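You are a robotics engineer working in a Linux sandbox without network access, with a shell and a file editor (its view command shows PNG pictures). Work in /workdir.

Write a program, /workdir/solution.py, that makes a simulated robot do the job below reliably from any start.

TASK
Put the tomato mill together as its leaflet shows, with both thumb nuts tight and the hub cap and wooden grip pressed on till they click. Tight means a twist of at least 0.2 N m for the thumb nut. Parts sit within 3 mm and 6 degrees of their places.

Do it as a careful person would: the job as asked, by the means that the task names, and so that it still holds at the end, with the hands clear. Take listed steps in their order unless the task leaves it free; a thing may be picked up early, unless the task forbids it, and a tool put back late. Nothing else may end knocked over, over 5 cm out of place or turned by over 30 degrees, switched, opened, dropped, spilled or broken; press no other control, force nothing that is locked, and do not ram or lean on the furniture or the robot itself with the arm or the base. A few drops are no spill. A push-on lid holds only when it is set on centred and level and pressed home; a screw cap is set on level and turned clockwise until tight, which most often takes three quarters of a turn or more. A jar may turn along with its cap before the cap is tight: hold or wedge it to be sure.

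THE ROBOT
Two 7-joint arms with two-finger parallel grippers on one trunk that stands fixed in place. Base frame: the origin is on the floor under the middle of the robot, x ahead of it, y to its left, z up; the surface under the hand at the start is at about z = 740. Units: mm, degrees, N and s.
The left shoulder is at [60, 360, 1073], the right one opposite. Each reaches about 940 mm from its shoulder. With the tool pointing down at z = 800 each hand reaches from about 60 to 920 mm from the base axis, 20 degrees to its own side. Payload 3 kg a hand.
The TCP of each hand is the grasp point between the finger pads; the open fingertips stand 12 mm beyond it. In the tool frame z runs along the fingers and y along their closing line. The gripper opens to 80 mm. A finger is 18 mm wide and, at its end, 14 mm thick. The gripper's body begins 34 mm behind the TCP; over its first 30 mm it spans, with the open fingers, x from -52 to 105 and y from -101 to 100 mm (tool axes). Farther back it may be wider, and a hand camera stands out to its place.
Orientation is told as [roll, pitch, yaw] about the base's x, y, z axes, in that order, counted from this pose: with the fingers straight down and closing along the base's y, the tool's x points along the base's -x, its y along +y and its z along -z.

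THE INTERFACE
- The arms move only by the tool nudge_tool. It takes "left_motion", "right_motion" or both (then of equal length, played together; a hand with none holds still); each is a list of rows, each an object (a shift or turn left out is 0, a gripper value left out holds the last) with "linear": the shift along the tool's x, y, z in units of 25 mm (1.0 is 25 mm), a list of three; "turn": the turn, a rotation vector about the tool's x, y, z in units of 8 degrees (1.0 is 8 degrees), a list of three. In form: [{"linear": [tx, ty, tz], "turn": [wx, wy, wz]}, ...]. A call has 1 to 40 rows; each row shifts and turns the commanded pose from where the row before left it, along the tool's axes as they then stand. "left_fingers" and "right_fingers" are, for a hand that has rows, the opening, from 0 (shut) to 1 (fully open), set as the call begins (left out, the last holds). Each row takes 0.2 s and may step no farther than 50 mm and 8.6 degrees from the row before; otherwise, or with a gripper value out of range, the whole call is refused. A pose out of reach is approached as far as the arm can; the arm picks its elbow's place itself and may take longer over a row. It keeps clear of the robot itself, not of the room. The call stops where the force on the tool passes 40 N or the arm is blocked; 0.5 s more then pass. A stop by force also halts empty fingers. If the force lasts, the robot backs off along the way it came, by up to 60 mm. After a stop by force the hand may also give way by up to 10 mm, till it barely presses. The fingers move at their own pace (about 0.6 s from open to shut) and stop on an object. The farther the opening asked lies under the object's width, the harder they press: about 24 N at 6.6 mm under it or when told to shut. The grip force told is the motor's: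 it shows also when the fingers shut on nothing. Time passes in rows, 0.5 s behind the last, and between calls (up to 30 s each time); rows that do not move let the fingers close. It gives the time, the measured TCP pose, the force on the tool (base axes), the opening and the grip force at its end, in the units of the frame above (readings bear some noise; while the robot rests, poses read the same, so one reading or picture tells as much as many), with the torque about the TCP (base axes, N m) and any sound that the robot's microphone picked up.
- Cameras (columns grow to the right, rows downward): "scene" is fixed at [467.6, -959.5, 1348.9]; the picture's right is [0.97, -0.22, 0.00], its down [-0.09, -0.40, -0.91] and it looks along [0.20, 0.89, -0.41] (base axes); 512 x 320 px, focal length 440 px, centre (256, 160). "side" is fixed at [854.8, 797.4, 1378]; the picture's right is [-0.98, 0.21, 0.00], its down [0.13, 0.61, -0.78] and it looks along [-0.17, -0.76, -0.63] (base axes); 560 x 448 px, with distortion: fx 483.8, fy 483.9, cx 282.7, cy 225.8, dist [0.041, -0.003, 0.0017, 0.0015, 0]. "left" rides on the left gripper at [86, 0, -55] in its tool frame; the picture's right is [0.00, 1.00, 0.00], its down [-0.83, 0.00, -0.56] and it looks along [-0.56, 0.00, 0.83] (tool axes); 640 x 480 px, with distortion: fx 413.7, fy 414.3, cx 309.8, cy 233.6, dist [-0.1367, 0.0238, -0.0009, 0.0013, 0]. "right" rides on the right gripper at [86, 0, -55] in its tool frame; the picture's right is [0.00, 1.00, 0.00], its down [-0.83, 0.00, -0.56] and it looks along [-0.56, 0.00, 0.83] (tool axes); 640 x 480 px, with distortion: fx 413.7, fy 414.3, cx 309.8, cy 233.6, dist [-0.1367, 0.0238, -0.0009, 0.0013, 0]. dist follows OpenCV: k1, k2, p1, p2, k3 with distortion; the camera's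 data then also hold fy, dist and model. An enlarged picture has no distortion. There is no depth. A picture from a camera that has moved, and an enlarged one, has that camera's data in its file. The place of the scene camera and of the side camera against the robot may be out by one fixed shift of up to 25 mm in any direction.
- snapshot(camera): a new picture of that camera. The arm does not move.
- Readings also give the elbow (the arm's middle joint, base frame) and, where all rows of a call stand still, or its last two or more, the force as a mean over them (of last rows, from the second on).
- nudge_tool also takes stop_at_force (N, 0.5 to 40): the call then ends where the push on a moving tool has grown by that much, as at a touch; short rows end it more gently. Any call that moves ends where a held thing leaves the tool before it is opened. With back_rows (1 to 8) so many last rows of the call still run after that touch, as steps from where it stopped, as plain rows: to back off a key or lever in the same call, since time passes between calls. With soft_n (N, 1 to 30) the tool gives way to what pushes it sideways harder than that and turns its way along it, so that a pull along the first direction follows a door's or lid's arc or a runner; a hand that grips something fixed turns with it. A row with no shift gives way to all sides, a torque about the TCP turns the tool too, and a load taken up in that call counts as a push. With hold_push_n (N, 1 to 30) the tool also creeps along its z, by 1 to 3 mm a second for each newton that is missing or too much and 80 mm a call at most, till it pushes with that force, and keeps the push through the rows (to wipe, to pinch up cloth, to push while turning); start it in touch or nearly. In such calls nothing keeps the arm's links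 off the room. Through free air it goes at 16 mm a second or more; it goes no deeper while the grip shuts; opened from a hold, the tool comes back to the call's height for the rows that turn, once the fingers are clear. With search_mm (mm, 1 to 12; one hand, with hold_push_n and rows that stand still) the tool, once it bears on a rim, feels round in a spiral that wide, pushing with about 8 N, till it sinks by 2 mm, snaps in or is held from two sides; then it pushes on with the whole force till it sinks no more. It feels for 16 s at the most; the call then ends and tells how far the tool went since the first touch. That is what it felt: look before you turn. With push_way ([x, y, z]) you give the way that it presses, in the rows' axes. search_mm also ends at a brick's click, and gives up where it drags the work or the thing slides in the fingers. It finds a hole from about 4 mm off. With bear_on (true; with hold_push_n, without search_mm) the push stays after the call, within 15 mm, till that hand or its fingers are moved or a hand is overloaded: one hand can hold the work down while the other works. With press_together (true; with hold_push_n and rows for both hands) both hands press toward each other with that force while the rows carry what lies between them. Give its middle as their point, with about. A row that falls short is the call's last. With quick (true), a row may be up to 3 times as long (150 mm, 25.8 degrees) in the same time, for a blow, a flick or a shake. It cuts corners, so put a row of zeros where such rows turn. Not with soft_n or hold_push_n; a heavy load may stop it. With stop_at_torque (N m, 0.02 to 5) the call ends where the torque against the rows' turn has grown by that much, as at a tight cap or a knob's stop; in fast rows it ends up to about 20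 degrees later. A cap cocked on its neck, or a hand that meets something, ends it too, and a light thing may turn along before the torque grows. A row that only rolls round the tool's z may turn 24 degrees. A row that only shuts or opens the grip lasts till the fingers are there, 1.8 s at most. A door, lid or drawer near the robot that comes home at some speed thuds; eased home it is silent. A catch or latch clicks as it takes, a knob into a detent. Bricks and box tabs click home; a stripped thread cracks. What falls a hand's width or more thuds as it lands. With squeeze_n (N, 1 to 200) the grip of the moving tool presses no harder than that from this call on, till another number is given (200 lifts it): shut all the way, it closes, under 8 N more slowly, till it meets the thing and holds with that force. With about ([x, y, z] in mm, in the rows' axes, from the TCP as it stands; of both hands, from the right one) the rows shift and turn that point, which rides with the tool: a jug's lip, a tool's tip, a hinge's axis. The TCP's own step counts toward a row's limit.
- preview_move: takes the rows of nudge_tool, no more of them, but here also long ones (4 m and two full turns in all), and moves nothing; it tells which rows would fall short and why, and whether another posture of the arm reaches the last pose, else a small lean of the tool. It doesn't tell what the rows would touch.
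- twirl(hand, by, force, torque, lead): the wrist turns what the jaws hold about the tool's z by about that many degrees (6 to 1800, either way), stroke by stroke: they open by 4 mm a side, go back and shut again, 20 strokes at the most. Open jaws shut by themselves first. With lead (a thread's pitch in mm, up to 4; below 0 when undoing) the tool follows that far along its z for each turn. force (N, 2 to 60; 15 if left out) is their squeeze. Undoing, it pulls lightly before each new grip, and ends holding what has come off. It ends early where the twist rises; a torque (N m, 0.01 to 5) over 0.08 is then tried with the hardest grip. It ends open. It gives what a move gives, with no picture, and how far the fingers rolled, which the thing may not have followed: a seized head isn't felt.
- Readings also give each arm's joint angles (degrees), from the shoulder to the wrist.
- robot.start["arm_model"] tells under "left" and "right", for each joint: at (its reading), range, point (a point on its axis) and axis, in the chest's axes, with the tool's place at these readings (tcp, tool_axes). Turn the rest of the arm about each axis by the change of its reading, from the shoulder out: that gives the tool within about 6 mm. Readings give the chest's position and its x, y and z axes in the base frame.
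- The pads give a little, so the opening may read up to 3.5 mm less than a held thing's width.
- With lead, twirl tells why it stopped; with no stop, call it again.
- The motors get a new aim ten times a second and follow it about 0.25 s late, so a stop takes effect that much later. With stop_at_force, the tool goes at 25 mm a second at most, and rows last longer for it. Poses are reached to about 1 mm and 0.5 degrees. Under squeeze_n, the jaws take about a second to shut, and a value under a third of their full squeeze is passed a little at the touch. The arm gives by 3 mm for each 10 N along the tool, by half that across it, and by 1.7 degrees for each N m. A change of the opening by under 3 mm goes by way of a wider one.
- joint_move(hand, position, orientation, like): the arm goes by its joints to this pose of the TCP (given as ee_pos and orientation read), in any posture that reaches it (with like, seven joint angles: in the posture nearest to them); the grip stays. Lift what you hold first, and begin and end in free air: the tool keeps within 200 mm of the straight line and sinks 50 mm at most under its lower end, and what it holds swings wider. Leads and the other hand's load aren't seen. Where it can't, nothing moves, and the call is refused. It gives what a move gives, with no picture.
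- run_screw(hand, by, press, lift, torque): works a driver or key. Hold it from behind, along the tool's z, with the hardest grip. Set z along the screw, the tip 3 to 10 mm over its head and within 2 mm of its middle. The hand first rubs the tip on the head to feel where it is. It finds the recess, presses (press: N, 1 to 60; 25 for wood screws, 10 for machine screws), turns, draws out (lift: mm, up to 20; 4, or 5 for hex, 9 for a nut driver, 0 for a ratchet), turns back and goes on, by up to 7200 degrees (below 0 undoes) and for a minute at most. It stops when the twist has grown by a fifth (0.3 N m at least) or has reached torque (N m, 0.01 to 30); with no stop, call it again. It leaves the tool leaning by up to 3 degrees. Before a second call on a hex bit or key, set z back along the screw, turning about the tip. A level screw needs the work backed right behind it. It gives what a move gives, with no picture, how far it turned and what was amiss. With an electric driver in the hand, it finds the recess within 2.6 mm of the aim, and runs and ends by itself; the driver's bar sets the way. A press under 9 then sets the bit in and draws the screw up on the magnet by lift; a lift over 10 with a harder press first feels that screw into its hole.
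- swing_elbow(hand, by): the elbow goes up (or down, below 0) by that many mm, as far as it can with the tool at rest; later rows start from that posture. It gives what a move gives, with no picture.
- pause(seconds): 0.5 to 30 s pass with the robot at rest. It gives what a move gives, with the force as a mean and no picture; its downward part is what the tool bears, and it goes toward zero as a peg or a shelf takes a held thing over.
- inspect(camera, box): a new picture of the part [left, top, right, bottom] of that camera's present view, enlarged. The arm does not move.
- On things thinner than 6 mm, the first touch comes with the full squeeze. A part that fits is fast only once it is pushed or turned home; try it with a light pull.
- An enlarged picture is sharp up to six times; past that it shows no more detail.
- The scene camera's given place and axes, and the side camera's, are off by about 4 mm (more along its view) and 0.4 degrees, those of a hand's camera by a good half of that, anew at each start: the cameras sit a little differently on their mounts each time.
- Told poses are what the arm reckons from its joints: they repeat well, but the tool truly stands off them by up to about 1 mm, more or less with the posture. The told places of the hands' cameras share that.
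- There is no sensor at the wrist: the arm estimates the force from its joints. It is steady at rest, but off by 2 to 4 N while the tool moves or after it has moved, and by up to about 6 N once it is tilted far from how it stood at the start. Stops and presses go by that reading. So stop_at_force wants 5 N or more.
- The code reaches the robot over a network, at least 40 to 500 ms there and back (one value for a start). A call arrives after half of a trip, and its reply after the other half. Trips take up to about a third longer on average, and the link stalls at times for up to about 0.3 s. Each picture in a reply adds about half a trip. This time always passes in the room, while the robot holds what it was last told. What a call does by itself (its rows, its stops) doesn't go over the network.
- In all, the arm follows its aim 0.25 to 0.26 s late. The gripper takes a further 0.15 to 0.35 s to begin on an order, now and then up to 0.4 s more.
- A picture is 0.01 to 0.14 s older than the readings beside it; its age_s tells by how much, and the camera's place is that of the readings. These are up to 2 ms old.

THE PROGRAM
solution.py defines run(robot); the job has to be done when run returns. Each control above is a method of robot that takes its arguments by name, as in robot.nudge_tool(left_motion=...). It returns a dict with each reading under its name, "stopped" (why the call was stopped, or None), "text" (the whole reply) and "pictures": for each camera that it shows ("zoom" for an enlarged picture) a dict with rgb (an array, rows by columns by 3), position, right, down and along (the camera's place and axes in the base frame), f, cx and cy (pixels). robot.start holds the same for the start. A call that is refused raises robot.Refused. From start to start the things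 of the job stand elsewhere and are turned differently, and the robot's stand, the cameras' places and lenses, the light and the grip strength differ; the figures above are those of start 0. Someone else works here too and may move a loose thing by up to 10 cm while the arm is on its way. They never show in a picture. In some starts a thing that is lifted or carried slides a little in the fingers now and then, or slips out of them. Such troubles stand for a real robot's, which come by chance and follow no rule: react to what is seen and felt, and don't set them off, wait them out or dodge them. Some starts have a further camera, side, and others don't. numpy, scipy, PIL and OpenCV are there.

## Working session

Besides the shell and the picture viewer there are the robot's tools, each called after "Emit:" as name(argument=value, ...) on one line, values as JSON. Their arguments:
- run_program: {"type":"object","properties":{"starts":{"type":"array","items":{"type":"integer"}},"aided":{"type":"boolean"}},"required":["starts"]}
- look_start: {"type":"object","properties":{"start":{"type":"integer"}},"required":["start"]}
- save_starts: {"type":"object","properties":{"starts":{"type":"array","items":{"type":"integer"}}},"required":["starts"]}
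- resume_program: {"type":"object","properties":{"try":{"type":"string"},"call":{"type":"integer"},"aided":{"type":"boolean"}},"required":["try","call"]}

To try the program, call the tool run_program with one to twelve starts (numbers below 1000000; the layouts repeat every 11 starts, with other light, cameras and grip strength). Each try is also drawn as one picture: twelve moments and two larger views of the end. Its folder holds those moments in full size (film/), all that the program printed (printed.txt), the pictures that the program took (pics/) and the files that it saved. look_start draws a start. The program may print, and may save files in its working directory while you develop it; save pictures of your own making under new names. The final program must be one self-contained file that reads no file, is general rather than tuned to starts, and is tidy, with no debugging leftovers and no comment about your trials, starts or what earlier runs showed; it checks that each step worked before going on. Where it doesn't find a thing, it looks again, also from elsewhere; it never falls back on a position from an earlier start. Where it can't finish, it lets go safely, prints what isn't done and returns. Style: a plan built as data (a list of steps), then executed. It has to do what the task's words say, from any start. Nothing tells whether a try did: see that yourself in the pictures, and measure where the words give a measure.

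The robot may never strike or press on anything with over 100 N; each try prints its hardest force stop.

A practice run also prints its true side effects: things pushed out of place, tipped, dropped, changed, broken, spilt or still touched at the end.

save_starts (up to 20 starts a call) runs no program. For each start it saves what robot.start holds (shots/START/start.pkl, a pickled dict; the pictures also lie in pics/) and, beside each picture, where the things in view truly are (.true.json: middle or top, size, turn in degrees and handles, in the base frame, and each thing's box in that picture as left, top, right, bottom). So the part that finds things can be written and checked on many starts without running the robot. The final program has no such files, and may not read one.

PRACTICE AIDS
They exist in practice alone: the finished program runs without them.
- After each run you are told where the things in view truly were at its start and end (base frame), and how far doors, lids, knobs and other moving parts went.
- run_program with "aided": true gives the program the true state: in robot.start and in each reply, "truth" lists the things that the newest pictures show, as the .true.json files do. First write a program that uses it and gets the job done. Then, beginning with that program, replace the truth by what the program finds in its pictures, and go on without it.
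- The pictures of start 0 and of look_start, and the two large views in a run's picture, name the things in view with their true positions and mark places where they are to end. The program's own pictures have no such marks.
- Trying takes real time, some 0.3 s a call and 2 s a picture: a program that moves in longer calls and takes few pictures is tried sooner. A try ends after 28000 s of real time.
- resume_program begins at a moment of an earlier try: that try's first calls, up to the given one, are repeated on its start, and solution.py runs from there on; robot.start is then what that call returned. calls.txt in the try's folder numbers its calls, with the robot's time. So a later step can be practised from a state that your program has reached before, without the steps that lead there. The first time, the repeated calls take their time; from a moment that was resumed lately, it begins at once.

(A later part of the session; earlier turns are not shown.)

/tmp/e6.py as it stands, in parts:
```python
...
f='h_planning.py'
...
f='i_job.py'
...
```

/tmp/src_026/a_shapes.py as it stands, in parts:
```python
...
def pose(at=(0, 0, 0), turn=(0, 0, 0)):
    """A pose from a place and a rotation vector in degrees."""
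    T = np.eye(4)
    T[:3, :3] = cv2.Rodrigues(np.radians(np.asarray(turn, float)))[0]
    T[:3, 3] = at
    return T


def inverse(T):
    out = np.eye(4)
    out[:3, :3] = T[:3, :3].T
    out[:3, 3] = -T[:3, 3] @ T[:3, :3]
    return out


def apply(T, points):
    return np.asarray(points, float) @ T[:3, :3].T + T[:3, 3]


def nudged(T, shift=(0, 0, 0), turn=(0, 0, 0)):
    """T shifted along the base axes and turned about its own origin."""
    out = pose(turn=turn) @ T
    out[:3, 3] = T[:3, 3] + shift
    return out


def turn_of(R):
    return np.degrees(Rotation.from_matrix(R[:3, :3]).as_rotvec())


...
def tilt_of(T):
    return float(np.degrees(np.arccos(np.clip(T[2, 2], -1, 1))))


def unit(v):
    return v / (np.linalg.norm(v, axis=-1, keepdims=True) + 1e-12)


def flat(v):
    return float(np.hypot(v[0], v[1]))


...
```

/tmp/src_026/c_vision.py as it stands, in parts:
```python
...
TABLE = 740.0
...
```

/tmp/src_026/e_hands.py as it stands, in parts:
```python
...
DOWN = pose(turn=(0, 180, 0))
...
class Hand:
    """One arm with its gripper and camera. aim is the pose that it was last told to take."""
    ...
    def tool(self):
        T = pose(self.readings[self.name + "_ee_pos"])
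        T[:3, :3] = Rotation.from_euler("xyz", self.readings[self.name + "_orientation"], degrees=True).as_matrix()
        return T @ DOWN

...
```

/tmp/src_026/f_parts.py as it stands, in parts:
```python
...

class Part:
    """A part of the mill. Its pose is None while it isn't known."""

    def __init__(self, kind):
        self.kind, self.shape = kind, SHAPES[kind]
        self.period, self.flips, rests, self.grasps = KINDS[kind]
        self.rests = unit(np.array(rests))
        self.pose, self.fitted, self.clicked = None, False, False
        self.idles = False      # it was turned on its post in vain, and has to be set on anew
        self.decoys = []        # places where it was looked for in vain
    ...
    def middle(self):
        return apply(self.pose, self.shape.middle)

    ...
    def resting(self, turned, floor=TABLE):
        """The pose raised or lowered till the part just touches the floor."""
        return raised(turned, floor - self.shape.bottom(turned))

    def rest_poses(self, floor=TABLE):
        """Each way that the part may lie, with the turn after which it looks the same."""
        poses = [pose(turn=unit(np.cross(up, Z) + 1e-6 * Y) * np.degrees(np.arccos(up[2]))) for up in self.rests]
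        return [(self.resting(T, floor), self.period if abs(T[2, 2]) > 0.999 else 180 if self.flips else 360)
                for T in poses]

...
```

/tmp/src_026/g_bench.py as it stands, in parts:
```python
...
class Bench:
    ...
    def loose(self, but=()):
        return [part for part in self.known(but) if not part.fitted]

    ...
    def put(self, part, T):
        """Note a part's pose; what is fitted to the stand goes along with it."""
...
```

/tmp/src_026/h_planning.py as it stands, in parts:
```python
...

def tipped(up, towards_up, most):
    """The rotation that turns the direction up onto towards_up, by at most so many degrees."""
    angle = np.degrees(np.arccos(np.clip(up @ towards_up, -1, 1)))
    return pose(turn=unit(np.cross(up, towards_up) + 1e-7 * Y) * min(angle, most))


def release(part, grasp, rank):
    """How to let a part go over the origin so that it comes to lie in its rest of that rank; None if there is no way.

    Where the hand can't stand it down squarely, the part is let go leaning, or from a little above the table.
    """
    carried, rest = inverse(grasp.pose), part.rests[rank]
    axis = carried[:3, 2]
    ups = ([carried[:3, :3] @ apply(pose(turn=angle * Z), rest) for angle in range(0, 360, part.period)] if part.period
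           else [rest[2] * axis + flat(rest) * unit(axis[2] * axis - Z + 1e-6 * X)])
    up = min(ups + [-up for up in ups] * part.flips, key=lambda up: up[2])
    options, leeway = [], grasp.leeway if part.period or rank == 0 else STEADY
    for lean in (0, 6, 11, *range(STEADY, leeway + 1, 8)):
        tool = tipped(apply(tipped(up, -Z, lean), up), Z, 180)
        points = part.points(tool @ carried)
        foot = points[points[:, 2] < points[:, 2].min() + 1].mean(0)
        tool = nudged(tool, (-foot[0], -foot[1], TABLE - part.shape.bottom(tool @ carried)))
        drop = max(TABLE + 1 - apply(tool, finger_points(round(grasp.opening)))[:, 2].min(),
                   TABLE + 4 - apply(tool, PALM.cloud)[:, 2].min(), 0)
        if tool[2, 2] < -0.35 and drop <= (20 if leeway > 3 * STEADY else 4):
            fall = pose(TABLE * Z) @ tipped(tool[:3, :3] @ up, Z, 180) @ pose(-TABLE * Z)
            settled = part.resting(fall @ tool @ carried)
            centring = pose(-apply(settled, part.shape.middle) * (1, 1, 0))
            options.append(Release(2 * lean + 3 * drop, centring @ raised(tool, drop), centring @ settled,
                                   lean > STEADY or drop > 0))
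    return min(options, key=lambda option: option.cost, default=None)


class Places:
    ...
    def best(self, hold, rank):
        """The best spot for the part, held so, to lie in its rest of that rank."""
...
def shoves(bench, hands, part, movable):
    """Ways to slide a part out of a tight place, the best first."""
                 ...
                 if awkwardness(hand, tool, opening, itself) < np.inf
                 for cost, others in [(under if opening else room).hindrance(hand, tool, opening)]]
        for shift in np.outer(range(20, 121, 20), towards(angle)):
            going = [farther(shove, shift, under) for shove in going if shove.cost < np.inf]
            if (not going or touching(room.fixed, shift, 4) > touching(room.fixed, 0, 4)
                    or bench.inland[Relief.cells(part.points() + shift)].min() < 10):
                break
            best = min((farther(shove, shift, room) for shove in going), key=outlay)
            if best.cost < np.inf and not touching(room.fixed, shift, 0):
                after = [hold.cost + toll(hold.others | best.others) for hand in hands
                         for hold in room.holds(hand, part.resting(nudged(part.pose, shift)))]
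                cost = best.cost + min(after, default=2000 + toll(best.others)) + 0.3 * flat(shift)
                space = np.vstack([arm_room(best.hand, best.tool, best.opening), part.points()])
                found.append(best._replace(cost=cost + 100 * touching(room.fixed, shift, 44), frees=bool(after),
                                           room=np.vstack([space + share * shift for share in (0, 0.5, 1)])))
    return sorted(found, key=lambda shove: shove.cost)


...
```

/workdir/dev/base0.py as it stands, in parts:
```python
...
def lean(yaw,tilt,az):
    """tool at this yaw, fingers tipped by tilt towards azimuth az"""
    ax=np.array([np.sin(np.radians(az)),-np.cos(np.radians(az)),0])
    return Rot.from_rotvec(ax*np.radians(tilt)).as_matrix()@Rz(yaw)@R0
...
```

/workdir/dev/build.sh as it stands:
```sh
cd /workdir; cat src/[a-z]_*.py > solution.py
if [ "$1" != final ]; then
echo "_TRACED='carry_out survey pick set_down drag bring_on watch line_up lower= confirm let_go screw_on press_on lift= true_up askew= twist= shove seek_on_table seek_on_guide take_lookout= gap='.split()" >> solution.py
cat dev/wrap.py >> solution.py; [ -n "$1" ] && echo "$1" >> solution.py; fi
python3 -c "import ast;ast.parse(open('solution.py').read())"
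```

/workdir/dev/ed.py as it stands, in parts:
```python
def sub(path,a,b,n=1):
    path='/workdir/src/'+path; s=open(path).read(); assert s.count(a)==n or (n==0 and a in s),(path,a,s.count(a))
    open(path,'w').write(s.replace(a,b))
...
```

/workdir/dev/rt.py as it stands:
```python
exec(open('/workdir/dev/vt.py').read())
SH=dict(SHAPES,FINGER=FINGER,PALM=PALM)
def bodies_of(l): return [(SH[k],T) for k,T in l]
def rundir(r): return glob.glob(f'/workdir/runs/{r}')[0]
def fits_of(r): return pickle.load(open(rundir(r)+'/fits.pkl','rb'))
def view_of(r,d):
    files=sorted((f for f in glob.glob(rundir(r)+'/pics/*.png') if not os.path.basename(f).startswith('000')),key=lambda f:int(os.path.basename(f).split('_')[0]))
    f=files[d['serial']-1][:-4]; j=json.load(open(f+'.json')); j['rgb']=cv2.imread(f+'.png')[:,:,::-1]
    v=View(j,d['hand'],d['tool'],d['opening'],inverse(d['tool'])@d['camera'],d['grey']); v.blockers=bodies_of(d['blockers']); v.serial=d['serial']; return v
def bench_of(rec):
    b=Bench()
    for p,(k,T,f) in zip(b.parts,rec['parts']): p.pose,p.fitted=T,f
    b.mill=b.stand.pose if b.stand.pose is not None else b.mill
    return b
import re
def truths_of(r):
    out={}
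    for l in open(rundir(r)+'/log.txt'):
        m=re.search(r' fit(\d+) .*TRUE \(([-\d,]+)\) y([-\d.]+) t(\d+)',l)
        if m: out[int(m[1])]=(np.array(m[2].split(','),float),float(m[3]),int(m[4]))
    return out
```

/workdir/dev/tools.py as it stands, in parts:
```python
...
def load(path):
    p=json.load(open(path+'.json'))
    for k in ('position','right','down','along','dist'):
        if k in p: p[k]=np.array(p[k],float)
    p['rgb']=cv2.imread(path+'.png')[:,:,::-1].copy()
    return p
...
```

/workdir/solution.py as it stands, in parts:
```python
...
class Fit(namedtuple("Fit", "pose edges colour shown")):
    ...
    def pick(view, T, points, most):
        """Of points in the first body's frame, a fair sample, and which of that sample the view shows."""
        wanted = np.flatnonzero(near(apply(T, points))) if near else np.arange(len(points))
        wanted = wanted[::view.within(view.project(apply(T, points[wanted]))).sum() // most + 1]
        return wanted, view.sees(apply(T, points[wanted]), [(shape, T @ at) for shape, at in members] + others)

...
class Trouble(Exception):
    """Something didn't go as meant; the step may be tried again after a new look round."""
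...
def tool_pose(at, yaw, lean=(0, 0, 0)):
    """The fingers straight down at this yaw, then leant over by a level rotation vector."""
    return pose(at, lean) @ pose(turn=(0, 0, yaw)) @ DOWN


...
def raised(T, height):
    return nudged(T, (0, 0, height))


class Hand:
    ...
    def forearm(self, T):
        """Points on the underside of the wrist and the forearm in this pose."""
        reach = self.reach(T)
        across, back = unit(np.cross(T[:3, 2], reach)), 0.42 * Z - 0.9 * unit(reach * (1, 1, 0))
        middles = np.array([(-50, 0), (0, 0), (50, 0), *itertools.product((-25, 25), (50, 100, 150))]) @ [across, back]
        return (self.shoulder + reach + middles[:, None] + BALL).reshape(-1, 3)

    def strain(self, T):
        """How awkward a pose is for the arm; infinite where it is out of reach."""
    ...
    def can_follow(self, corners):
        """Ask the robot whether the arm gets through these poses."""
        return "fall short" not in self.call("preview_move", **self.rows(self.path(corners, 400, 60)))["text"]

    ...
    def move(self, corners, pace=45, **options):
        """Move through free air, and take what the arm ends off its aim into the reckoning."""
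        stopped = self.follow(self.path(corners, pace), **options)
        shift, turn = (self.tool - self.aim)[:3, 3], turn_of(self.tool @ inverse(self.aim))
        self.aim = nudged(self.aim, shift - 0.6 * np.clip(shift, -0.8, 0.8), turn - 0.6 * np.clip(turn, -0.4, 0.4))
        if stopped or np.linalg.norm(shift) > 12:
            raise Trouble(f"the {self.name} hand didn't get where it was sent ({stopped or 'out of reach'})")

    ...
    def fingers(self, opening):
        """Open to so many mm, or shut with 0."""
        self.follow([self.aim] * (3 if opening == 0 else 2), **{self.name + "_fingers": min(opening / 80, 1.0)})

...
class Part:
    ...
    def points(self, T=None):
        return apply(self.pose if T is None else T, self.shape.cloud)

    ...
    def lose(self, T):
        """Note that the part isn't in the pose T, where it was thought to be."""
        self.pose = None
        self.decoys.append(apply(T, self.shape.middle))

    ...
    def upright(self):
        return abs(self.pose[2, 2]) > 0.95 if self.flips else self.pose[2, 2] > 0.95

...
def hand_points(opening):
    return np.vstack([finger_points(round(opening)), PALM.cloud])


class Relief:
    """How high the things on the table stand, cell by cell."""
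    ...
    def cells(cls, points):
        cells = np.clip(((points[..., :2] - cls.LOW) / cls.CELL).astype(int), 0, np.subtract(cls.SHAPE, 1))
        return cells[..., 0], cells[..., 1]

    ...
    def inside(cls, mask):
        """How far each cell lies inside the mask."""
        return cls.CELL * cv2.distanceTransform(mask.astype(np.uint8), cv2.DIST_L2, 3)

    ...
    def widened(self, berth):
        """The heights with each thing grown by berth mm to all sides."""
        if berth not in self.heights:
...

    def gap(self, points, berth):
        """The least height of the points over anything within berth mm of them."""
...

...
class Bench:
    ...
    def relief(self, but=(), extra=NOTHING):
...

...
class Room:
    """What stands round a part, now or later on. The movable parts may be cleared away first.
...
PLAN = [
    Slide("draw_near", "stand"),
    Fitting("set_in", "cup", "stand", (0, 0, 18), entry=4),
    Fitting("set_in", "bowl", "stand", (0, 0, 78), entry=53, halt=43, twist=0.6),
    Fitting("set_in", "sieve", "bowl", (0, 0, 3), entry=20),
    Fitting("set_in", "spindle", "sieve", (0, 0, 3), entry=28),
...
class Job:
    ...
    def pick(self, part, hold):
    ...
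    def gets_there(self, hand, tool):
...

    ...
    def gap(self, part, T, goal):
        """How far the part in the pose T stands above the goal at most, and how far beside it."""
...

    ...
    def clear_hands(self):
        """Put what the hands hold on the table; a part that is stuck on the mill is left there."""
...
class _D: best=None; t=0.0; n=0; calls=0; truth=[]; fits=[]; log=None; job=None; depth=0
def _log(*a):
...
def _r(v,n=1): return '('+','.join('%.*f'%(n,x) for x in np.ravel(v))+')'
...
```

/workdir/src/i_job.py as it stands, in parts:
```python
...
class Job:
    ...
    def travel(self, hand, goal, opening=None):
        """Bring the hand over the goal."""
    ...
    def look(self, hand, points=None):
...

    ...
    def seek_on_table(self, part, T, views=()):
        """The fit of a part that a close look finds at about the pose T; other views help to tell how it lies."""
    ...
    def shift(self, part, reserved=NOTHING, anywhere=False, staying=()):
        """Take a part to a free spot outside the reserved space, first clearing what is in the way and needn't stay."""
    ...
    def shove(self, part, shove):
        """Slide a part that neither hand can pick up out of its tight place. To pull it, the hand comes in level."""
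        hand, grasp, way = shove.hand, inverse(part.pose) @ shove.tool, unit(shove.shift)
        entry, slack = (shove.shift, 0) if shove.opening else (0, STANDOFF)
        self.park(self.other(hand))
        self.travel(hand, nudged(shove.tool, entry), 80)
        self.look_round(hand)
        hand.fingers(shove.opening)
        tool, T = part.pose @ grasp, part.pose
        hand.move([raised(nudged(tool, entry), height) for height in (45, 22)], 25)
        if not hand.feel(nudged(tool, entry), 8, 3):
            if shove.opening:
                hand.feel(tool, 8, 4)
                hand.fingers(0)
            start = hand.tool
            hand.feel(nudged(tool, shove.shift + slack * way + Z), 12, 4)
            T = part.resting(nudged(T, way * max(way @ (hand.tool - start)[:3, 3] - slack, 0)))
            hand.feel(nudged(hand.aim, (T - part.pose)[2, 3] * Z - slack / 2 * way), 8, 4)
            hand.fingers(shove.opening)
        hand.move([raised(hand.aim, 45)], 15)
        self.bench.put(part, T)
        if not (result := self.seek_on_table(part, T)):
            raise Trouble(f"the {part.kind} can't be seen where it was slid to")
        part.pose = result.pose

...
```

```bash
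cd /workdir; sed -n '36,104p;593,662p' runs/026_start20/log.txt | cut -c1-230 | grep -v "refit search_about" ; sed -n '36,104p' runs/026_start20/log.txt | grep "search_about" | cut -c1-200 | sort -k8 -r | head -5
```

```text
  63.6 #34   sightings24 bridge (654,55,764) t0 m0.90 sc0.98 q0.52 | (660,55,746) t0 m0.86 sc1.03 q0.40 | (655,36,764) t0 m0.82 sc0.87 q0.50 TRUE (660,55,751) y-88.0 t24 z(740,762)
  63.6 #34   > seek_on_table bridge  
  68.8 #35    . r 7 {'right_fingers': 1.0} (459.9,-341.0,1101.6) (0.2,0.0,0.0) F (0.4,1.4,1.7)  w 80.0   
  68.8 #35    > take_lookout left  
  73.0 #37     . l 13 {'left_fingers': 1.0} (565.0,103.7,954.6) (0.1,-14.0,-26.9) F (-0.9,0.4,0.3)  w 80.0 J(28,7,-1,133,0,26,0)  
  74.1 #38     . l 1  (565.1,103.8,912.2) (0.1,-14.1,-26.8) F (-0.2,0.7,0.3)  w 80.0   
  74.1 #38     < take_lookout (1.0)
  74.1 #39    fit25 refit turned_best bridge ['l12'] e0.34 c0.53 s0.96 d (2.2,0.1,0.1) (-0.0,-0.0,0.1) mid (656.5,55.1,764.1) y91.6 t0.0 TRUE (660,55,751) y-88.0 t24 z(740,762)
  74.1 #39  > drag  
  82.2 #40   . l 1  (564.8,103.6,954.5) (0.1,-14.0,-26.8) F (-1.1,0.2,-0.5)  w 80.0   
  86.2 #41   . l 16 {'left_fingers': 0.28} (761.2,125.4,955.3) (0.2,0.0,71.6) F (-0.3,0.2,0.0)  w 21.5 J(29,42,-15,74,11,65,85)  
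  88.4 #43   . l 3  (761.8,125.0,831.3) (0.1,0.0,71.4) F (-0.4,0.0,0.7)  w 21.5   
  88.4 #44   fit75 refit look_close stand ['l14'] e0.53 c0.86 s0.76 d (2.1,-0.7,-0.2) (-0.0,0.0,0.0) mid (806.0,110.6,827.8) y-94.3 t0.0 TRUE (805,110,828) y-95.0 t0 z(740,916)
  90.8 #45   . l 5  (763.9,124.7,780.6) (0.1,0.0,71.4) F (0.3,1.4,1.4)  w 21.5   
  93.3 #46   . l 8 {'stop_at_force': 6} (763.9,124.4,770.1) (0.2,0.0,71.4) F (0.9,1.7,1.3)  w 21.8  STOP stopped in row 8 (left hand): the force on the tool changed by as much as was asked; the commanded pose now li 
  94.3 #47   . l 1 {'stop_at_force': 20} (763.8,124.4,771.1) (0.2,0.0,71.4) F (0.5,1.9,0.5)  w 21.5   
  96.1 #48   . l 3 {'left_fingers': 0.0} (763.3,124.6,771.0) (0.2,0.0,71.2) F (-1.9,2.1,1.3)  w 4.6   
  98.8 #49   . l 9 {'stop_at_force': 25} (735.5,133.3,772.1) (-0.5,0.1,71.4) F (13.5,-5.1,0.1)  w 4.3   
 100.9 #50   . l 2 {'left_fingers': 0.28} (735.5,133.3,772.1) (-0.4,0.1,71.4) F (1.0,0.0,0.3)  w 22.3   
 102.5 #51   . l 4  (730.8,135.3,830.6) (0.1,0.1,71.5) F (-0.8,-1.1,-0.6)  w 22.3   
 104.0 #52   . l 3  (730.8,136.2,954.7) (0.1,0.1,71.5) F (0.5,0.4,0.0)  w 22.3   
 105.8 #53   . l 2 {'left_fingers': 1.0} (731.0,135.6,954.8) (0.1,0.1,71.5) F (0.9,-0.2,0.3)  w 79.8   
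 105.8 #54   fit76 refit turned_best stand ['l15'] e0.57 c0.79 s0.89 d (-0.6,-0.0,-0.3) (-0.0,-0.0,0.5) mid (777.7,119.0,827.7) y-93.8 t0.0 TRUE (778,119,828) y-94.0 t0 z(740,916)
 105.8 #54   fit78 refit turned_best stand ['l15'] e0.57 c0.79 s0.89 d (-0.6,-0.0,-0.3) (-0.0,-0.0,-3.5) mid (777.7,119.0,827.7) y-93.8 t0.0 TRUE (778,119,828) y-94.0 t0 z(740,916)
 540.1 #291 > carry_out bridge
 540.1 #291  > gap bridge  
 540.1 #291   < gap (-137.6,137.7)
 540.1 #291  > bring_on bridge
 540.1 #291   > shove bridge left
 554.9 #292    . l 20 {'left_fingers': 1.0} (627.6,-38.0,955.6) (-0.2,0.0,161.0) F (0.0,1.8,-0.5)  w 79.8 J(-5,45,53,88,-39,66,-143)  
 557.8 #294    . l 3 {'left_fingers': 0.0} (627.7,-38.0,955.7) (-0.1,0.0,160.9) F (-0.6,1.6,-0.3)  w 0.0   
 560.4 #295    . l 8  (627.6,-38.1,778.0) (-0.1,0.0,160.9) F (0.2,0.8,-0.7)  w 0.0 J(1,60,43,88,-49,52,-139)  
 562.9 #296    . l 8 {'stop_at_force': 8} (627.5,-38.0,755.3) (-0.1,0.0,160.9) F (0.4,0.1,0.4)  w 0.0   
 565.2 #297    . l 7 {'stop_at_force': 12} (636.4,-12.0,756.6) (-0.1,0.0,160.9) F (-0.6,-0.8,0.4)  w 0.0   
 566.2 #298    . l 1 {'stop_at_force': 8} (635.4,-14.8,755.3) (-0.1,0.0,160.9) F (-0.5,-0.9,1.1)  w 0.0   
 567.7 #299    . l 3 {'left_fingers': 0.0} (635.4,-14.9,755.4) (-0.1,0.0,160.9) F (-0.4,-1.4,1.1)  w 0.0   
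 569.2 #300    . l 3  (635.2,-15.1,800.2) (-0.1,0.0,160.9) F (-1.1,-0.1,0.7)  w 0.0   
 569.2 #300    > seek_on_table bridge 
 569.2 #300     > take_lookout left  
 571.4 #302      . l 4  (635.1,-14.7,955.1) (-0.1,0.0,160.9) F (-0.4,-0.3,-0.6)  w 0.0   
 578.0 #303      . l 25 {'left_fingers': 1.0} (573.7,119.3,954.5) (-0.4,-14.0,-24.6) F (0.5,0.9,1.2)  w 79.2 J(-8,9,33,133,-9,26,7)  
 579.2 #304      . l 2  (574.1,118.7,897.4) (0.1,-14.1,-24.9) F (-0.4,-0.4,1.4)  w 79.2   
 579.2 #304      < take_lookout (1.0)
 579.2 #305     fit367 refit turned_best bridge ['l77'] e0.53 c0.65 s0.94 d (-5.2,-0.3,-0.1) (0.0,-2.1,0.3) mid (660.7,74.3,751.5) y92.1 t22.2 TRUE (663,56,750) y-88.0 t20 z(740,761)
 579.2 #305   > pick bridge left
 591.5 #306    . l 2  (573.5,119.2,954.7) (0.1,-14.1,-24.9) F (0.1,1.2,0.4)  w 79.2   
 595.0 #307    . l 10 {'left_fingers': 0.33} (631.9,11.4,954.6) (9.4,-0.6,-88.7) F (0.7,1.1,0.5)  w 25.8 J(-2,30,38,104,-31,47,-37)  
 595.0 #308    fit413 refit recheck bridge ['l78'] e0.36 c0.06 s0.51 d (2.7,0.7,-0.0) (0.1,0.2,0.5) mid (638.0,61.6,773.1) y92.0 t80.4 TRUE (663,56,750) y-88.0 t20 z(740,761)
 595.0 #308    TROUBLE the bridge can't be seen where last found
  74.1 #39    fit49 refit search_about bridge ['l12', 'l8', 'l9', 'r10', 'r11'] e0.71 c0.76 s1.00 d (0.7,0.7,0.5) (0.2,-0.7,0.8) mid (659.4,55.2,751.9) y-88.3 t24.3 TRUE (660,55,751) y-88.0 t24 z(740,
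  74.1 #39    fit47 refit search_about bridge ['l12', 'l8', 'l9', 'r10', 'r11'] e0.71 c0.75 s0.97 d (0.7,-2.2,0.5) (0.2,-0.7,-1.1) mid (659.4,55.2,751.9) y91.7 t24.3 TRUE (660,55,751) y-88.0 t24 z(740
  74.1 #39    fit50 refit search_about bridge ['l12', 'l8', 'l9', 'r10', 'r11'] e0.57 c0.73 s0.99 d (-1.8,1.5,0.5) (0.1,-0.8,0.8) mid (659.9,38.0,751.9) y-88.3 t24.2 TRUE (660,55,751) y-88.0 t24 z(740
  74.1 #39    fit48 refit search_about bridge ['l12', 'l8', 'l9', 'r10', 'r11'] e0.57 c0.70 s0.99 d (1.2,1.5,0.5) (0.1,-0.7,-1.1) mid (659.9,37.9,751.9) y91.7 t24.3 TRUE (660,55,751) y-88.0 t24 z(740,
  74.1 #39    fit65 refit search_about bridge ['l12', 'l8', 'l9', 'r10', 'r11'] e0.53 c0.70 s0.95 d (0.7,-0.2,4.7) (-0.2,7.0,1.5) mid (665.7,51.4,759.3) y91.5 t72.0 TRUE (660,55,751) y-88.0 t24 z(740,
```

```bash
cd /workdir; python3 - <<'E'
exec(open('dev/ed.py').read())
sub('h_planning.py','''def tipped(up, towards_up, most):
    """The rotation that turns the direction up onto towards_up, by at most so many degrees."""
    angle = np.degrees(np.arccos(np.clip(up @ towards_up, -1, 1)))
    return pose(turn=unit(np.cross(up, towards_up) + 1e-7 * Y) * min(angle, most))


''','')
sub('f_parts.py','''class Part:
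''','''def tipped(up, towards_up, most=180):
    """The rotation that turns the direction up onto towards_up, by at most so many degrees."""
    angle = np.degrees(np.arccos(np.clip(up @ towards_up, -1, 1)))
    return pose(turn=unit(np.cross(up, towards_up) + 1e-7 * Y) * min(angle, most))


class Part:
''')
sub('h_planning.py','''    carried, rest = inverse(grasp.pose), part.rests[rank]
    axis = carried[:3, 2]
    ups = ([carried[:3, :3] @ apply(pose(turn=angle * Z), rest) for angle in range(0, 360, part.period)] if part.period
           else [rest[2] * axis + flat(rest) * unit(axis[2] * axis - Z + 1e-6 * X)])
    up = min(ups + [-up for up in ups] * part.flips, key=lambda up: up[2])
''','''    carried = inverse(grasp.pose)
    up = apply(DOWN, part.up_of(DOWN @ carried, part.rests[rank]))
''')
sub('h_planning.py','Z, 180)','Z)',2)
sub('f_parts.py','''    def rest_poses(self, floor=TABLE):
''','''    def up_of(self, T, rest):
        """Of the directions that point up in this rest, the one that points up most in the pose T."""
        axis = T[:3, 2]
        ups = ([T[:3, :3] @ apply(pose(turn=angle * Z), rest) for angle in range(0, 360, self.period)] if self.period
               else [rest[2] * axis + flat(rest) * unit(Z - axis[2] * axis - 1e-6 * X)])
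        return max(ups + [-up for up in ups] * self.flips, key=lambda up: up[2])

    def fallen(self, T):
        """The pose in which the part comes to lie when nothing holds it up in the pose T."""
        up = max((self.up_of(T, rest) for rest in self.rests), key=lambda up: up[2])
        return self.resting(nudged(T, turn=turn_of(tipped(up, Z))))

    def rest_poses(self, floor=TABLE):
''')
sub('h_planning.py','''            if best.cost < np.inf and not touching(room.fixed, shift, 0):
''','''            beneath = {other for other, relief in room.loose.items() if touching(relief, shift, 0)}
            if best.cost < np.inf and not touching(room.fixed, shift, 0) and beneath <= best.others:
''')
sub('h_planning.py','part.resting(nudged(part.pose, shift))','part.fallen(nudged(part.pose, shift))')
sub('i_job.py','T = part.resting(nudged(T, way *','T = part.fallen(nudged(T, way *')
sub('i_job.py','''        self.bench.put(part, T)
        if not (result := self.seek_on_table(part, T)):
''','''        self.bench.put(part, T)
        self.travel(hand, hand.aim, 80)
        if not (result := self.seek_on_table(part, T, [self.look(hand)])):
''')
E
grep -n "tipped" src/*.py; grep -n "def nudged" -A8 src/a_shapes.py; grep -n "def turn_of" -A4 src/a_shapes.py; cat dev/mk.sh; wc -l dev/mock.py; sed -n 1,60p dev/mock.py | cut -c1-220
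```

```text
src/f_parts.py:90:def tipped(up, towards_up, most=180):
src/f_parts.py:132:        return self.resting(nudged(T, turn=turn_of(tipped(up, Z))))
src/h_planning.py:121:        tool = tipped(apply(tipped(up, -Z, lean), up), Z)
src/h_planning.py:128:            fall = pose(TABLE * Z) @ tipped(tool[:3, :3] @ up, Z) @ pose(-TABLE * Z)
41:def nudged(T, shift=(0, 0, 0), turn=(0, 0, 0)):
42-    """T shifted along the base axes and turned about its own origin."""
43-    out = pose(turn=turn) @ T
44-    out[:3, 3] = T[:3, 3] + shift
45-    return out
46-
47-
48-def turn_of(R):
49-    return np.degrees(Rotation.from_matrix(R[:3, :3]).as_rotvec())
48:def turn_of(R):
49-    return np.degrees(Rotation.from_matrix(R[:3, :3]).as_rotvec())
50-
51-
52-def slid_to(T, other):
export OMP_NUM_THREADS=1 OPENBLAS_NUM_THREADS=1
cd /workdir; opt=$1; shift
echo "$@" | tr ' ' '\n' | xargs -P2 -I{} sh -c "timeout 500 python3 dev/mock.py {} v $opt > mk/{}.txt 2>&1"
for i in "$@"; do echo "== $i: moves $(grep -c set_down mk/$i.txt): $(grep -B1 set_down mk/$i.txt | grep pick | sed "s/.*\['\(.*\)', '\(.\).*'\].*/\1-\2/" | tr '\n' ' ')"; grep -v '^ *[0-9]' mk/$i.txt | uniq | cut -c1-150 | grep -v "put together\|slipped out" | head -12; done
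204 dev/mock.py
# kinematic mock: vision replaced by truth; checks planner + job logic, counts time, flags collisions
exec(open('/workdir/dev/vt.py').read())
import traceback
SEED=int(sys.argv[1]); S=SEED%11; OPT=sys.argv[2:]
rng=np.random.default_rng(SEED)
start=pickle.load(open(f'/workdir/shots/{S}/start.pkl','rb'))
WORLD=[[k,T.copy(),False] for k,T in truths(S)]
cache=f'/workdir/dev/cache_{S}.pkl'
if not os.path.exists(cache):
    vs=sviews(S); b=Bench(); b.search([Sweep(vs,*AREA,c) for c in(1.5,3)]); b.read_table(vs); pickle.dump((b.inland,b.clutter,b.table),open(cache,'wb'))
INLAND,CLUTTER,TBL=pickle.load(open(cache,'rb'))
def topple(P,T):
    sh=P.shape; com={'spindle':(0,0,35),'crank':(21.9,0,6.7),'sieve':(0,0,2.5),'cup':(0,0,19.5),'bowl':(0,0,26.7)}.get(P.kind,sh.middle); p=sh.lines[:,0]-com
    h=lambda u:-(p@u).min(); u=T[2,:3].copy(); ways=np.random.default_rng(1).normal(size=(60,3)); ways=unit(ways)
    for it in range(300):
        c=unit(u+.02*ways); hs=-(p@c.T).min(0)
        if hs.min()>h(u)-.002: break
        u=c[hs.argmin()]
    rests=list(P.rests)+[-r for r in P.rests]*P.flips
    if P.period==0: rests=[r[2]*Z+flat(r)*unit(u*(1,1,0)+1e-9*X) for r in rests]
    if P.period==120: rests=[apply(pose(turn=a*Z),r) for r in rests for a in (0,120,240)]
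    u=max(rests,key=lambda r:r@u); pts=P.points(T); foot=pts[pts[:,2].argmin()]
    low=P.shape.bottom(T); T=pose(foot)@tipped(T[:3,:3]@u,Z,180)@pose(-foot)@T
    return P.resting(T,low)
if 'fall' in OPT:
    for w in WORLD:
        P=Part(w[0])
        if len(P.rests)>1 and w[0] in OPT:
            R,_=P.rest_poses()[rng.integers(1,len(P.rests))]
            rel=Relief(np.vstack([CLUTTER]+[apply(x[1],SHAPES[x[0]].cloud) for x in WORLD if x is not w]))
            for tr in range(900):
                U=pose((*(w[1][:2,3]*.3+.7*np.array([690,60])+rng.normal(0,60+tr/10,2)),0),(0,0,rng.uniform(0,360)))@R; q=P.points(U)
                if rel.gap(q*(1,1,0)+TABLE*Z,4)>-1 and q[:,0].min()>545 and q[:,0].max()<900: break
            w[1]=U; print('   ** fallen',w[0],U[:3,3].round(),round(tilt_of(U)))
class Refused(Exception): pass
class Robot:
    Refused=Refused
    def __init__(s):
        s.start=start; s.t=0; s.calls=0; s.pics=0; s.T={}; s.w={}; s.held={}; s.heard=''
        for h in ('left','right'):
            s.T[h]=Hand(s,h,start).tool; s.w[h]=79.9; s.held[h]=None
    def reply(s,**k):
        s.calls+=1; s.t+=0.8
        r={'stopped':None,'text':'','time_s':s.t}
        for h in s.T:
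            r[h+'_ee_pos']=np.round(s.T[h][:3,3],1).tolist(); r[h+'_orientation']=np.round(Rotation.from_matrix((s.T[h]@inverse(DOWN))[:3,:3]).as_euler('xyz',degrees=True),1).tolist(); r[h+'_width']=s.w[h]; r[h+'_force']
        r.update(k); return r
    def walk(s,h,rows):
        T=s.T[h]
        for r in rows:
            T=T@pose(25*np.array(r.get('linear',(0,0,0))),8*np.array(r.get('turn',(0,0,0)))); yield T
    def support(s,w):
        k,T,_=w; st=next(x for x in WORLD if x[0]=='stand')[1]
        for step in PLAN[1:]:
            if step.kind==k and isinstance(step,Fitting):
                g=next(x for x in WORLD if x[0]==step.guide)
                seat=g[1]@pose(step.at); base=T if T[2,2]>0 else Part(k).turned_over(T)
                if (g[2] or step.guide=='stand') and flat((seat-base)[:3,3])<4: return seat[2,3]+(7 if k=='nut' and not any(x[0]=='nut' and x[2] and x[1][2,3]<seat[2,3]+6 and flat((x[1]-seat)[:3,3])<4 for x in WORLD) els
        return TABLE,False
    def preview_move(s,**k):
```

```bash
cd /workdir; export OMP_NUM_THREADS=1 OPENBLAS_NUM_THREADS=1; cat > /tmp/lb.py <<'E'
exec(open('/workdir/dev/rt.py').read())
r='026_start20'; F=fits_of(r)
rec=F[422]; b=bench_of(rec)
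S=20%11
start=pickle.load(open(f'/workdir/shots/{S}/start.pkl','rb'))
class R: start=start
hands=[Hand(R,n,dict(start)) for n in ('left','right')]
first=next(f for f in F if f['who']=='search'); 
b.inland,b.clutter,b.table=pickle.load(open(f'/workdir/dev/cache_{S}.pkl','rb'))
br=next(p for p in b.parts if p.kind=='bridge'); 
br.pose=F[49]['result'][0]
print([(p.kind,None if p.pose is None else p.middle().round(),p.fitted) for p in b.parts if not p.fitted])
print(tilt_of(br.pose),tilt_of(br.fallen(br.pose)),br.fallen(br.pose).round(2))
t=time.time()
for s in shoves(b,hands,br,b.loose([br]))[:8]:
    print(round(s.cost),s.hand.name,s.tool[:3,3].round(),round(180-tilt_of(s.tool)),s.opening,s.shift.round(),[o.kind for o in s.others],s.frees)
print(time.time()-t)
E
python3 /tmp/lb.py; grep -n "nut" runs/026_start20/log.txt | grep TRUE | cut -c1-220 | sed -n 1,12p
```

```text
[('bridge', array([659.,  55., 752.]), False), ('crank', array([665., -82., 754.]), False), ('grip', array([ 884., -165.,  758.]), False), ('nut', array([583.,  65., 747.]), False), ('nut', array([634.,  73., 747.]), False), ('cap', array([ 718., -174.,  747.]), False)]
24.320000379035672 0.0 [[ 3.0000e-02  1.0000e+00  0.0000e+00  6.5694e+02]
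 [-1.0000e+00  3.0000e-02 -0.0000e+00  5.5120e+01]
 [-0.0000e+00  0.0000e+00  1.0000e+00  7.4000e+02]
 [ 0.0000e+00  0.0000e+00  0.0000e+00  1.0000e+00]]
243 right [691.  61. 761.] 26 0 [-39.  -8.   0.] ['nut'] True
269 right [691.  61. 761.] 26 0 [-20.  -4.   0.] ['nut'] True
271 left [698. -24. 755.] 0 0 [-44.  90.   0.] ['nut'] True
279 right [698.  11. 759.] 26 0 [-26.  30.   0.] ['nut'] True
286 left [698. -24. 755.] 0 0 [-18.  36.   0.] ['nut'] True
289 left [637. 170. 761.] 26 0 [ 12. -59.   0.] ['crank'] True
291 right [698.  11. 759.] 26 0 [-39.  45.   0.] ['nut'] True
293 right [698.  11. 759.] 26 0 [-13.  15.   0.] ['nut'] True
7.011603832244873
35:  63.6 #34   fit18 refit recheck nut ['l8', 'l9', 'r10', 'r11'] e0.32 c0.59 s1.00 d (-1.9,0.9,0.1) (-0.0,-0.0,-0.0) mid (634.6,72.0,747.1) y-0.0 t0.0 TRUE (634,72,750) y-16.0 t32 z(735,765)
340: 319.6 #170    fit204 refit recheck nut ['l45'] e0.44 c0.71 s0.81 d (-2.8,2.0,0.0) (0.0,-0.0,-0.0) mid (633.7,73.1,747.0) y-0.0 t0.0 TRUE (634,72,750) y-16.0 t32 z(735,765)
407: 366.3 #200    fit242 refit recheck nut ['l54'] e0.43 c0.69 s0.81 d (1.5,-2.5,0.0) (0.0,-0.0,0.0) mid (635.2,70.6,747.0) y-0.0 t0.0 TRUE (634,72,750) y-16.0 t32 z(735,765)
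459: 408.1 #223    fit277 refit recheck nut ['l60'] e0.46 c0.63 s0.90 d (1.0,-2.5,0.0) (0.0,-0.0,-0.0) mid (634.7,70.6,747.0) y-0.0 t0.0 TRUE (634,72,750) y-16.0 t32 z(735,765)
669: 611.5 #317   fit419 refit recheck nut ['l79', 'l80', 'r81', 'r82'] e0.34 c0.55 s1.00 d (1.9,-0.4,-0.0) (0.0,-0.0,0.0) mid (635.6,72.7,747.0) y-0.0 t0.0 TRUE (634,72,750) y-17.0 t37 z(735,766)
746: 685.4 #340    fit475 refit recheck nut ['l86'] e0.38 c0.58 s0.93 d (2.2,-2.4,0.0) (-0.0,0.0,0.0) mid (635.9,70.7,747.0) y-0.0 t0.0 TRUE (634,72,750) y-17.0 t37 z(735,766)
764: 720.5 #355    fit481 refit recheck nut ['l88'] e0.46 c0.73 s0.90 d (-0.7,2.8,0.0) (-0.0,-0.0,-0.0) mid (635.2,73.5,747.0) y-0.0 t0.0 TRUE (634,72,750) y-17.0 t37 z(735,766)
828: 759.0 #372    fit531 refit recheck nut ['l90'] e0.34 c0.45 s0.69 d (1.5,-4.6,-0.0) (-0.0,0.0,0.0) mid (637.4,66.1,747.0) y-0.0 t0.0 TRUE (624,72,747) y-14.0 t0 z(740,754)
836: 776.8 #381   fit537 refit recheck nut ['l91', 'l92', 'r93', 'r94'] e0.25 c0.37 s1.00 d (0.0,0.8,0.0) (0.0,0.0,0.0) mid (635.9,71.5,747.0) y0.0 t0.0 TRUE (624,72,747) y-14.0 t0 z(740,754)
845: 787.6 #386   sightings542 nut (624,72,747) t0 m1.02 sc1.04 q0.66 | (624,73,747) t179 m0.72 sc0.87 q0.33 | (624,69,753) t90 m0.61 sc0.65 q0.38 TRUE (624,72,747) y-14.0 t0 z(740,754)
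852: 795.9 #391    fit543 refit turned_best nut ['l96'] e0.84 c0.83 s0.85 d (-0.2,-0.5,-0.0) (0.0,-0.0,-0.0) mid (624.0,71.4,747.0) y-0.0 t0.0 TRUE (624,72,747) y-14.0 t0 z(740,754)
853: 795.9 #391    fit544 refit either_way nut ['l96'] e0.46 c0.85 s0.90 d (4.1,-2.3,0.2) (0.0,-0.0,-0.0) mid (628.1,69.0,747.2) y180.0 t180.0 TRUE (624,72,747) y-14.0 t0 z(740,754)
```

```bash
cd /workdir; cat > dev/flip.py <<'E'
def _flip(self,step):
    seen=_D.__dict__.setdefault('flipped',[]); _D.job=self
    if step not in seen:
        seen.append(step)
        part=next(p for p in self.bench.loose() if p.kind==step.kind)
        room=Room(self.bench,part); lean=lambda h:180-tilt_of(h.tool)
        holds=sorted((h for hand in self.hands for h in room.holds(hand,part.pose) if abs(h.tool[2,1])<.2 and h.grasp.cost<60),key=lambda h:h.cost-4*lean(h))
        hold=next((h for h in holds[:12] if self.gets_there(h.hand,h.tool)),None)
        if hold is None: return _log('NO FLIP HOLD')
        self.pick(part,hold); hand=hold.hand; rel=self.bench.relief([part]); opts=[]
        space=np.minimum(Relief.inside(rel.widened(4)<TABLE+.5),self.bench.inland-20)
        spots=[(x,y) for x in range(560,820,15) for y in range(-200,400,15)]
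        spots=sorted(spots,key=lambda s:-space[Relief.cells(np.array(s,float))])[:25]
        for s in spots:
            for yaw in range(-180,180,20):
                for pitch in (84,-84,70,-70):
                    for h in (45,60,80,100):
                        T=tool_pose((*s,TABLE+h),yaw)@pose(turn=(0,pitch,0))
                        if tilt_of(T@hand.carried)>100 and hand.strain(T)<10 and hand.strain(raised(T,120))<20 and rel.gap(np.vstack([apply(T,hand_points(60)[::2]),hand.forearm(T),part.points(T@hand.carried)]),10)>8:
                            opts.append((h-1.5*min(tilt_of(T@hand.carried),135)-space[Relief.cells(np.array(s,float))]+.05*abs(hand.yaw(T)-hand.yaw(hand.aim)),len(opts),T)); break
        for _,_,T in sorted(opts)[:40:4]:
            if hand.can_follow([raised(hand.aim,120),raised(T,120),T]):
                hand.move([raised(hand.aim,max(TABLE+230-hand.aim[2,3],0))],25); self.travel(hand,T); hand.move([T],20)
                _log('DROP',part.kind,'from',_r(apply(hand.tool@hand.carried,part.shape.middle),0),'tilt',round(tilt_of(hand.tool@hand.carried)))
                hand.held,part.pose=None,None; hand.fingers(60); hand.move([raised(hand.aim,140)])
                raise Trouble(f'the {part.kind} was flipped by the harness')
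        _log('NO FLIP POSE'); return self.clear_hands()
    for _ in range(5):
        parts=[p for p in self.bench.loose() if p.kind==step.kind]
        if len(parts)<(2 if step.kind=='nut' else 1): raise Trouble('not found')
        down=[p for p in parts if not p.upright()]
        if not down:
            for p in parts:
                res=self.seek_on_table(p,p.pose)
                if res is None: raise Trouble('not there')
                p.pose=res.pose
            if all(p.upright() for p in parts): return _log('RIGHTED',step.kind)
            continue
        try: self.shift(down[0])
        except Stuck:
            down[0].lose(down[0].pose); raise
    raise Trouble('not righted')
Job.flip=_flip
Flip=namedtuple('Flip','action kind')
PLAN[:]=[PLAN[0]]+[Flip('flip',k) for k in FLIPS]
_c2=Job.carry_out
def _c3(self,step):
    if not _c2(self,step):
        print('GAVE UP',step.kind); self.bench.parts=[p for p in self.bench.parts if p.pose is not None]
    return True
Job.carry_out=_c3
E
sh dev/build.sh "TRIES=4; FLIPS='cap nut crank grip sieve'.split()"; cat dev/flip.py >> solution.py; sh dev/mk.sh slip 4 7
```

```text
== 4: moves 8: bridge-l sieve-r spindle-r spring-r crank-r grip-r 
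   ** slip sieve [871. -63. 740.] 1.0
   ** slip bridge [ 683. -124.  754.] 0.0
   !! dropped bridge 8.5
   !! hand right hits bridge 2.7 [ 608. -119.  772.]
   ** slip crank [649.   2. 752.] 0.0
START 4 time 1079 calls 574 pics 145 cpu 25 fitted 13
== 7: moves 10: spindle-r nut-r sieve-r spindle-r spring-r nut-l grip-r 
   ** slip bridge [679.  44. 754.] 0.0
   !! dropped bridge 8.1
   !! hand right hits bridge 2.8 [ 682. -138.  772.]
   ** slip nut [585.  77. 754.] -1.0
   !! dropped nut 2.1
START 7 time 1078 calls 584 pics 143 cpu 45 fitted 13
```

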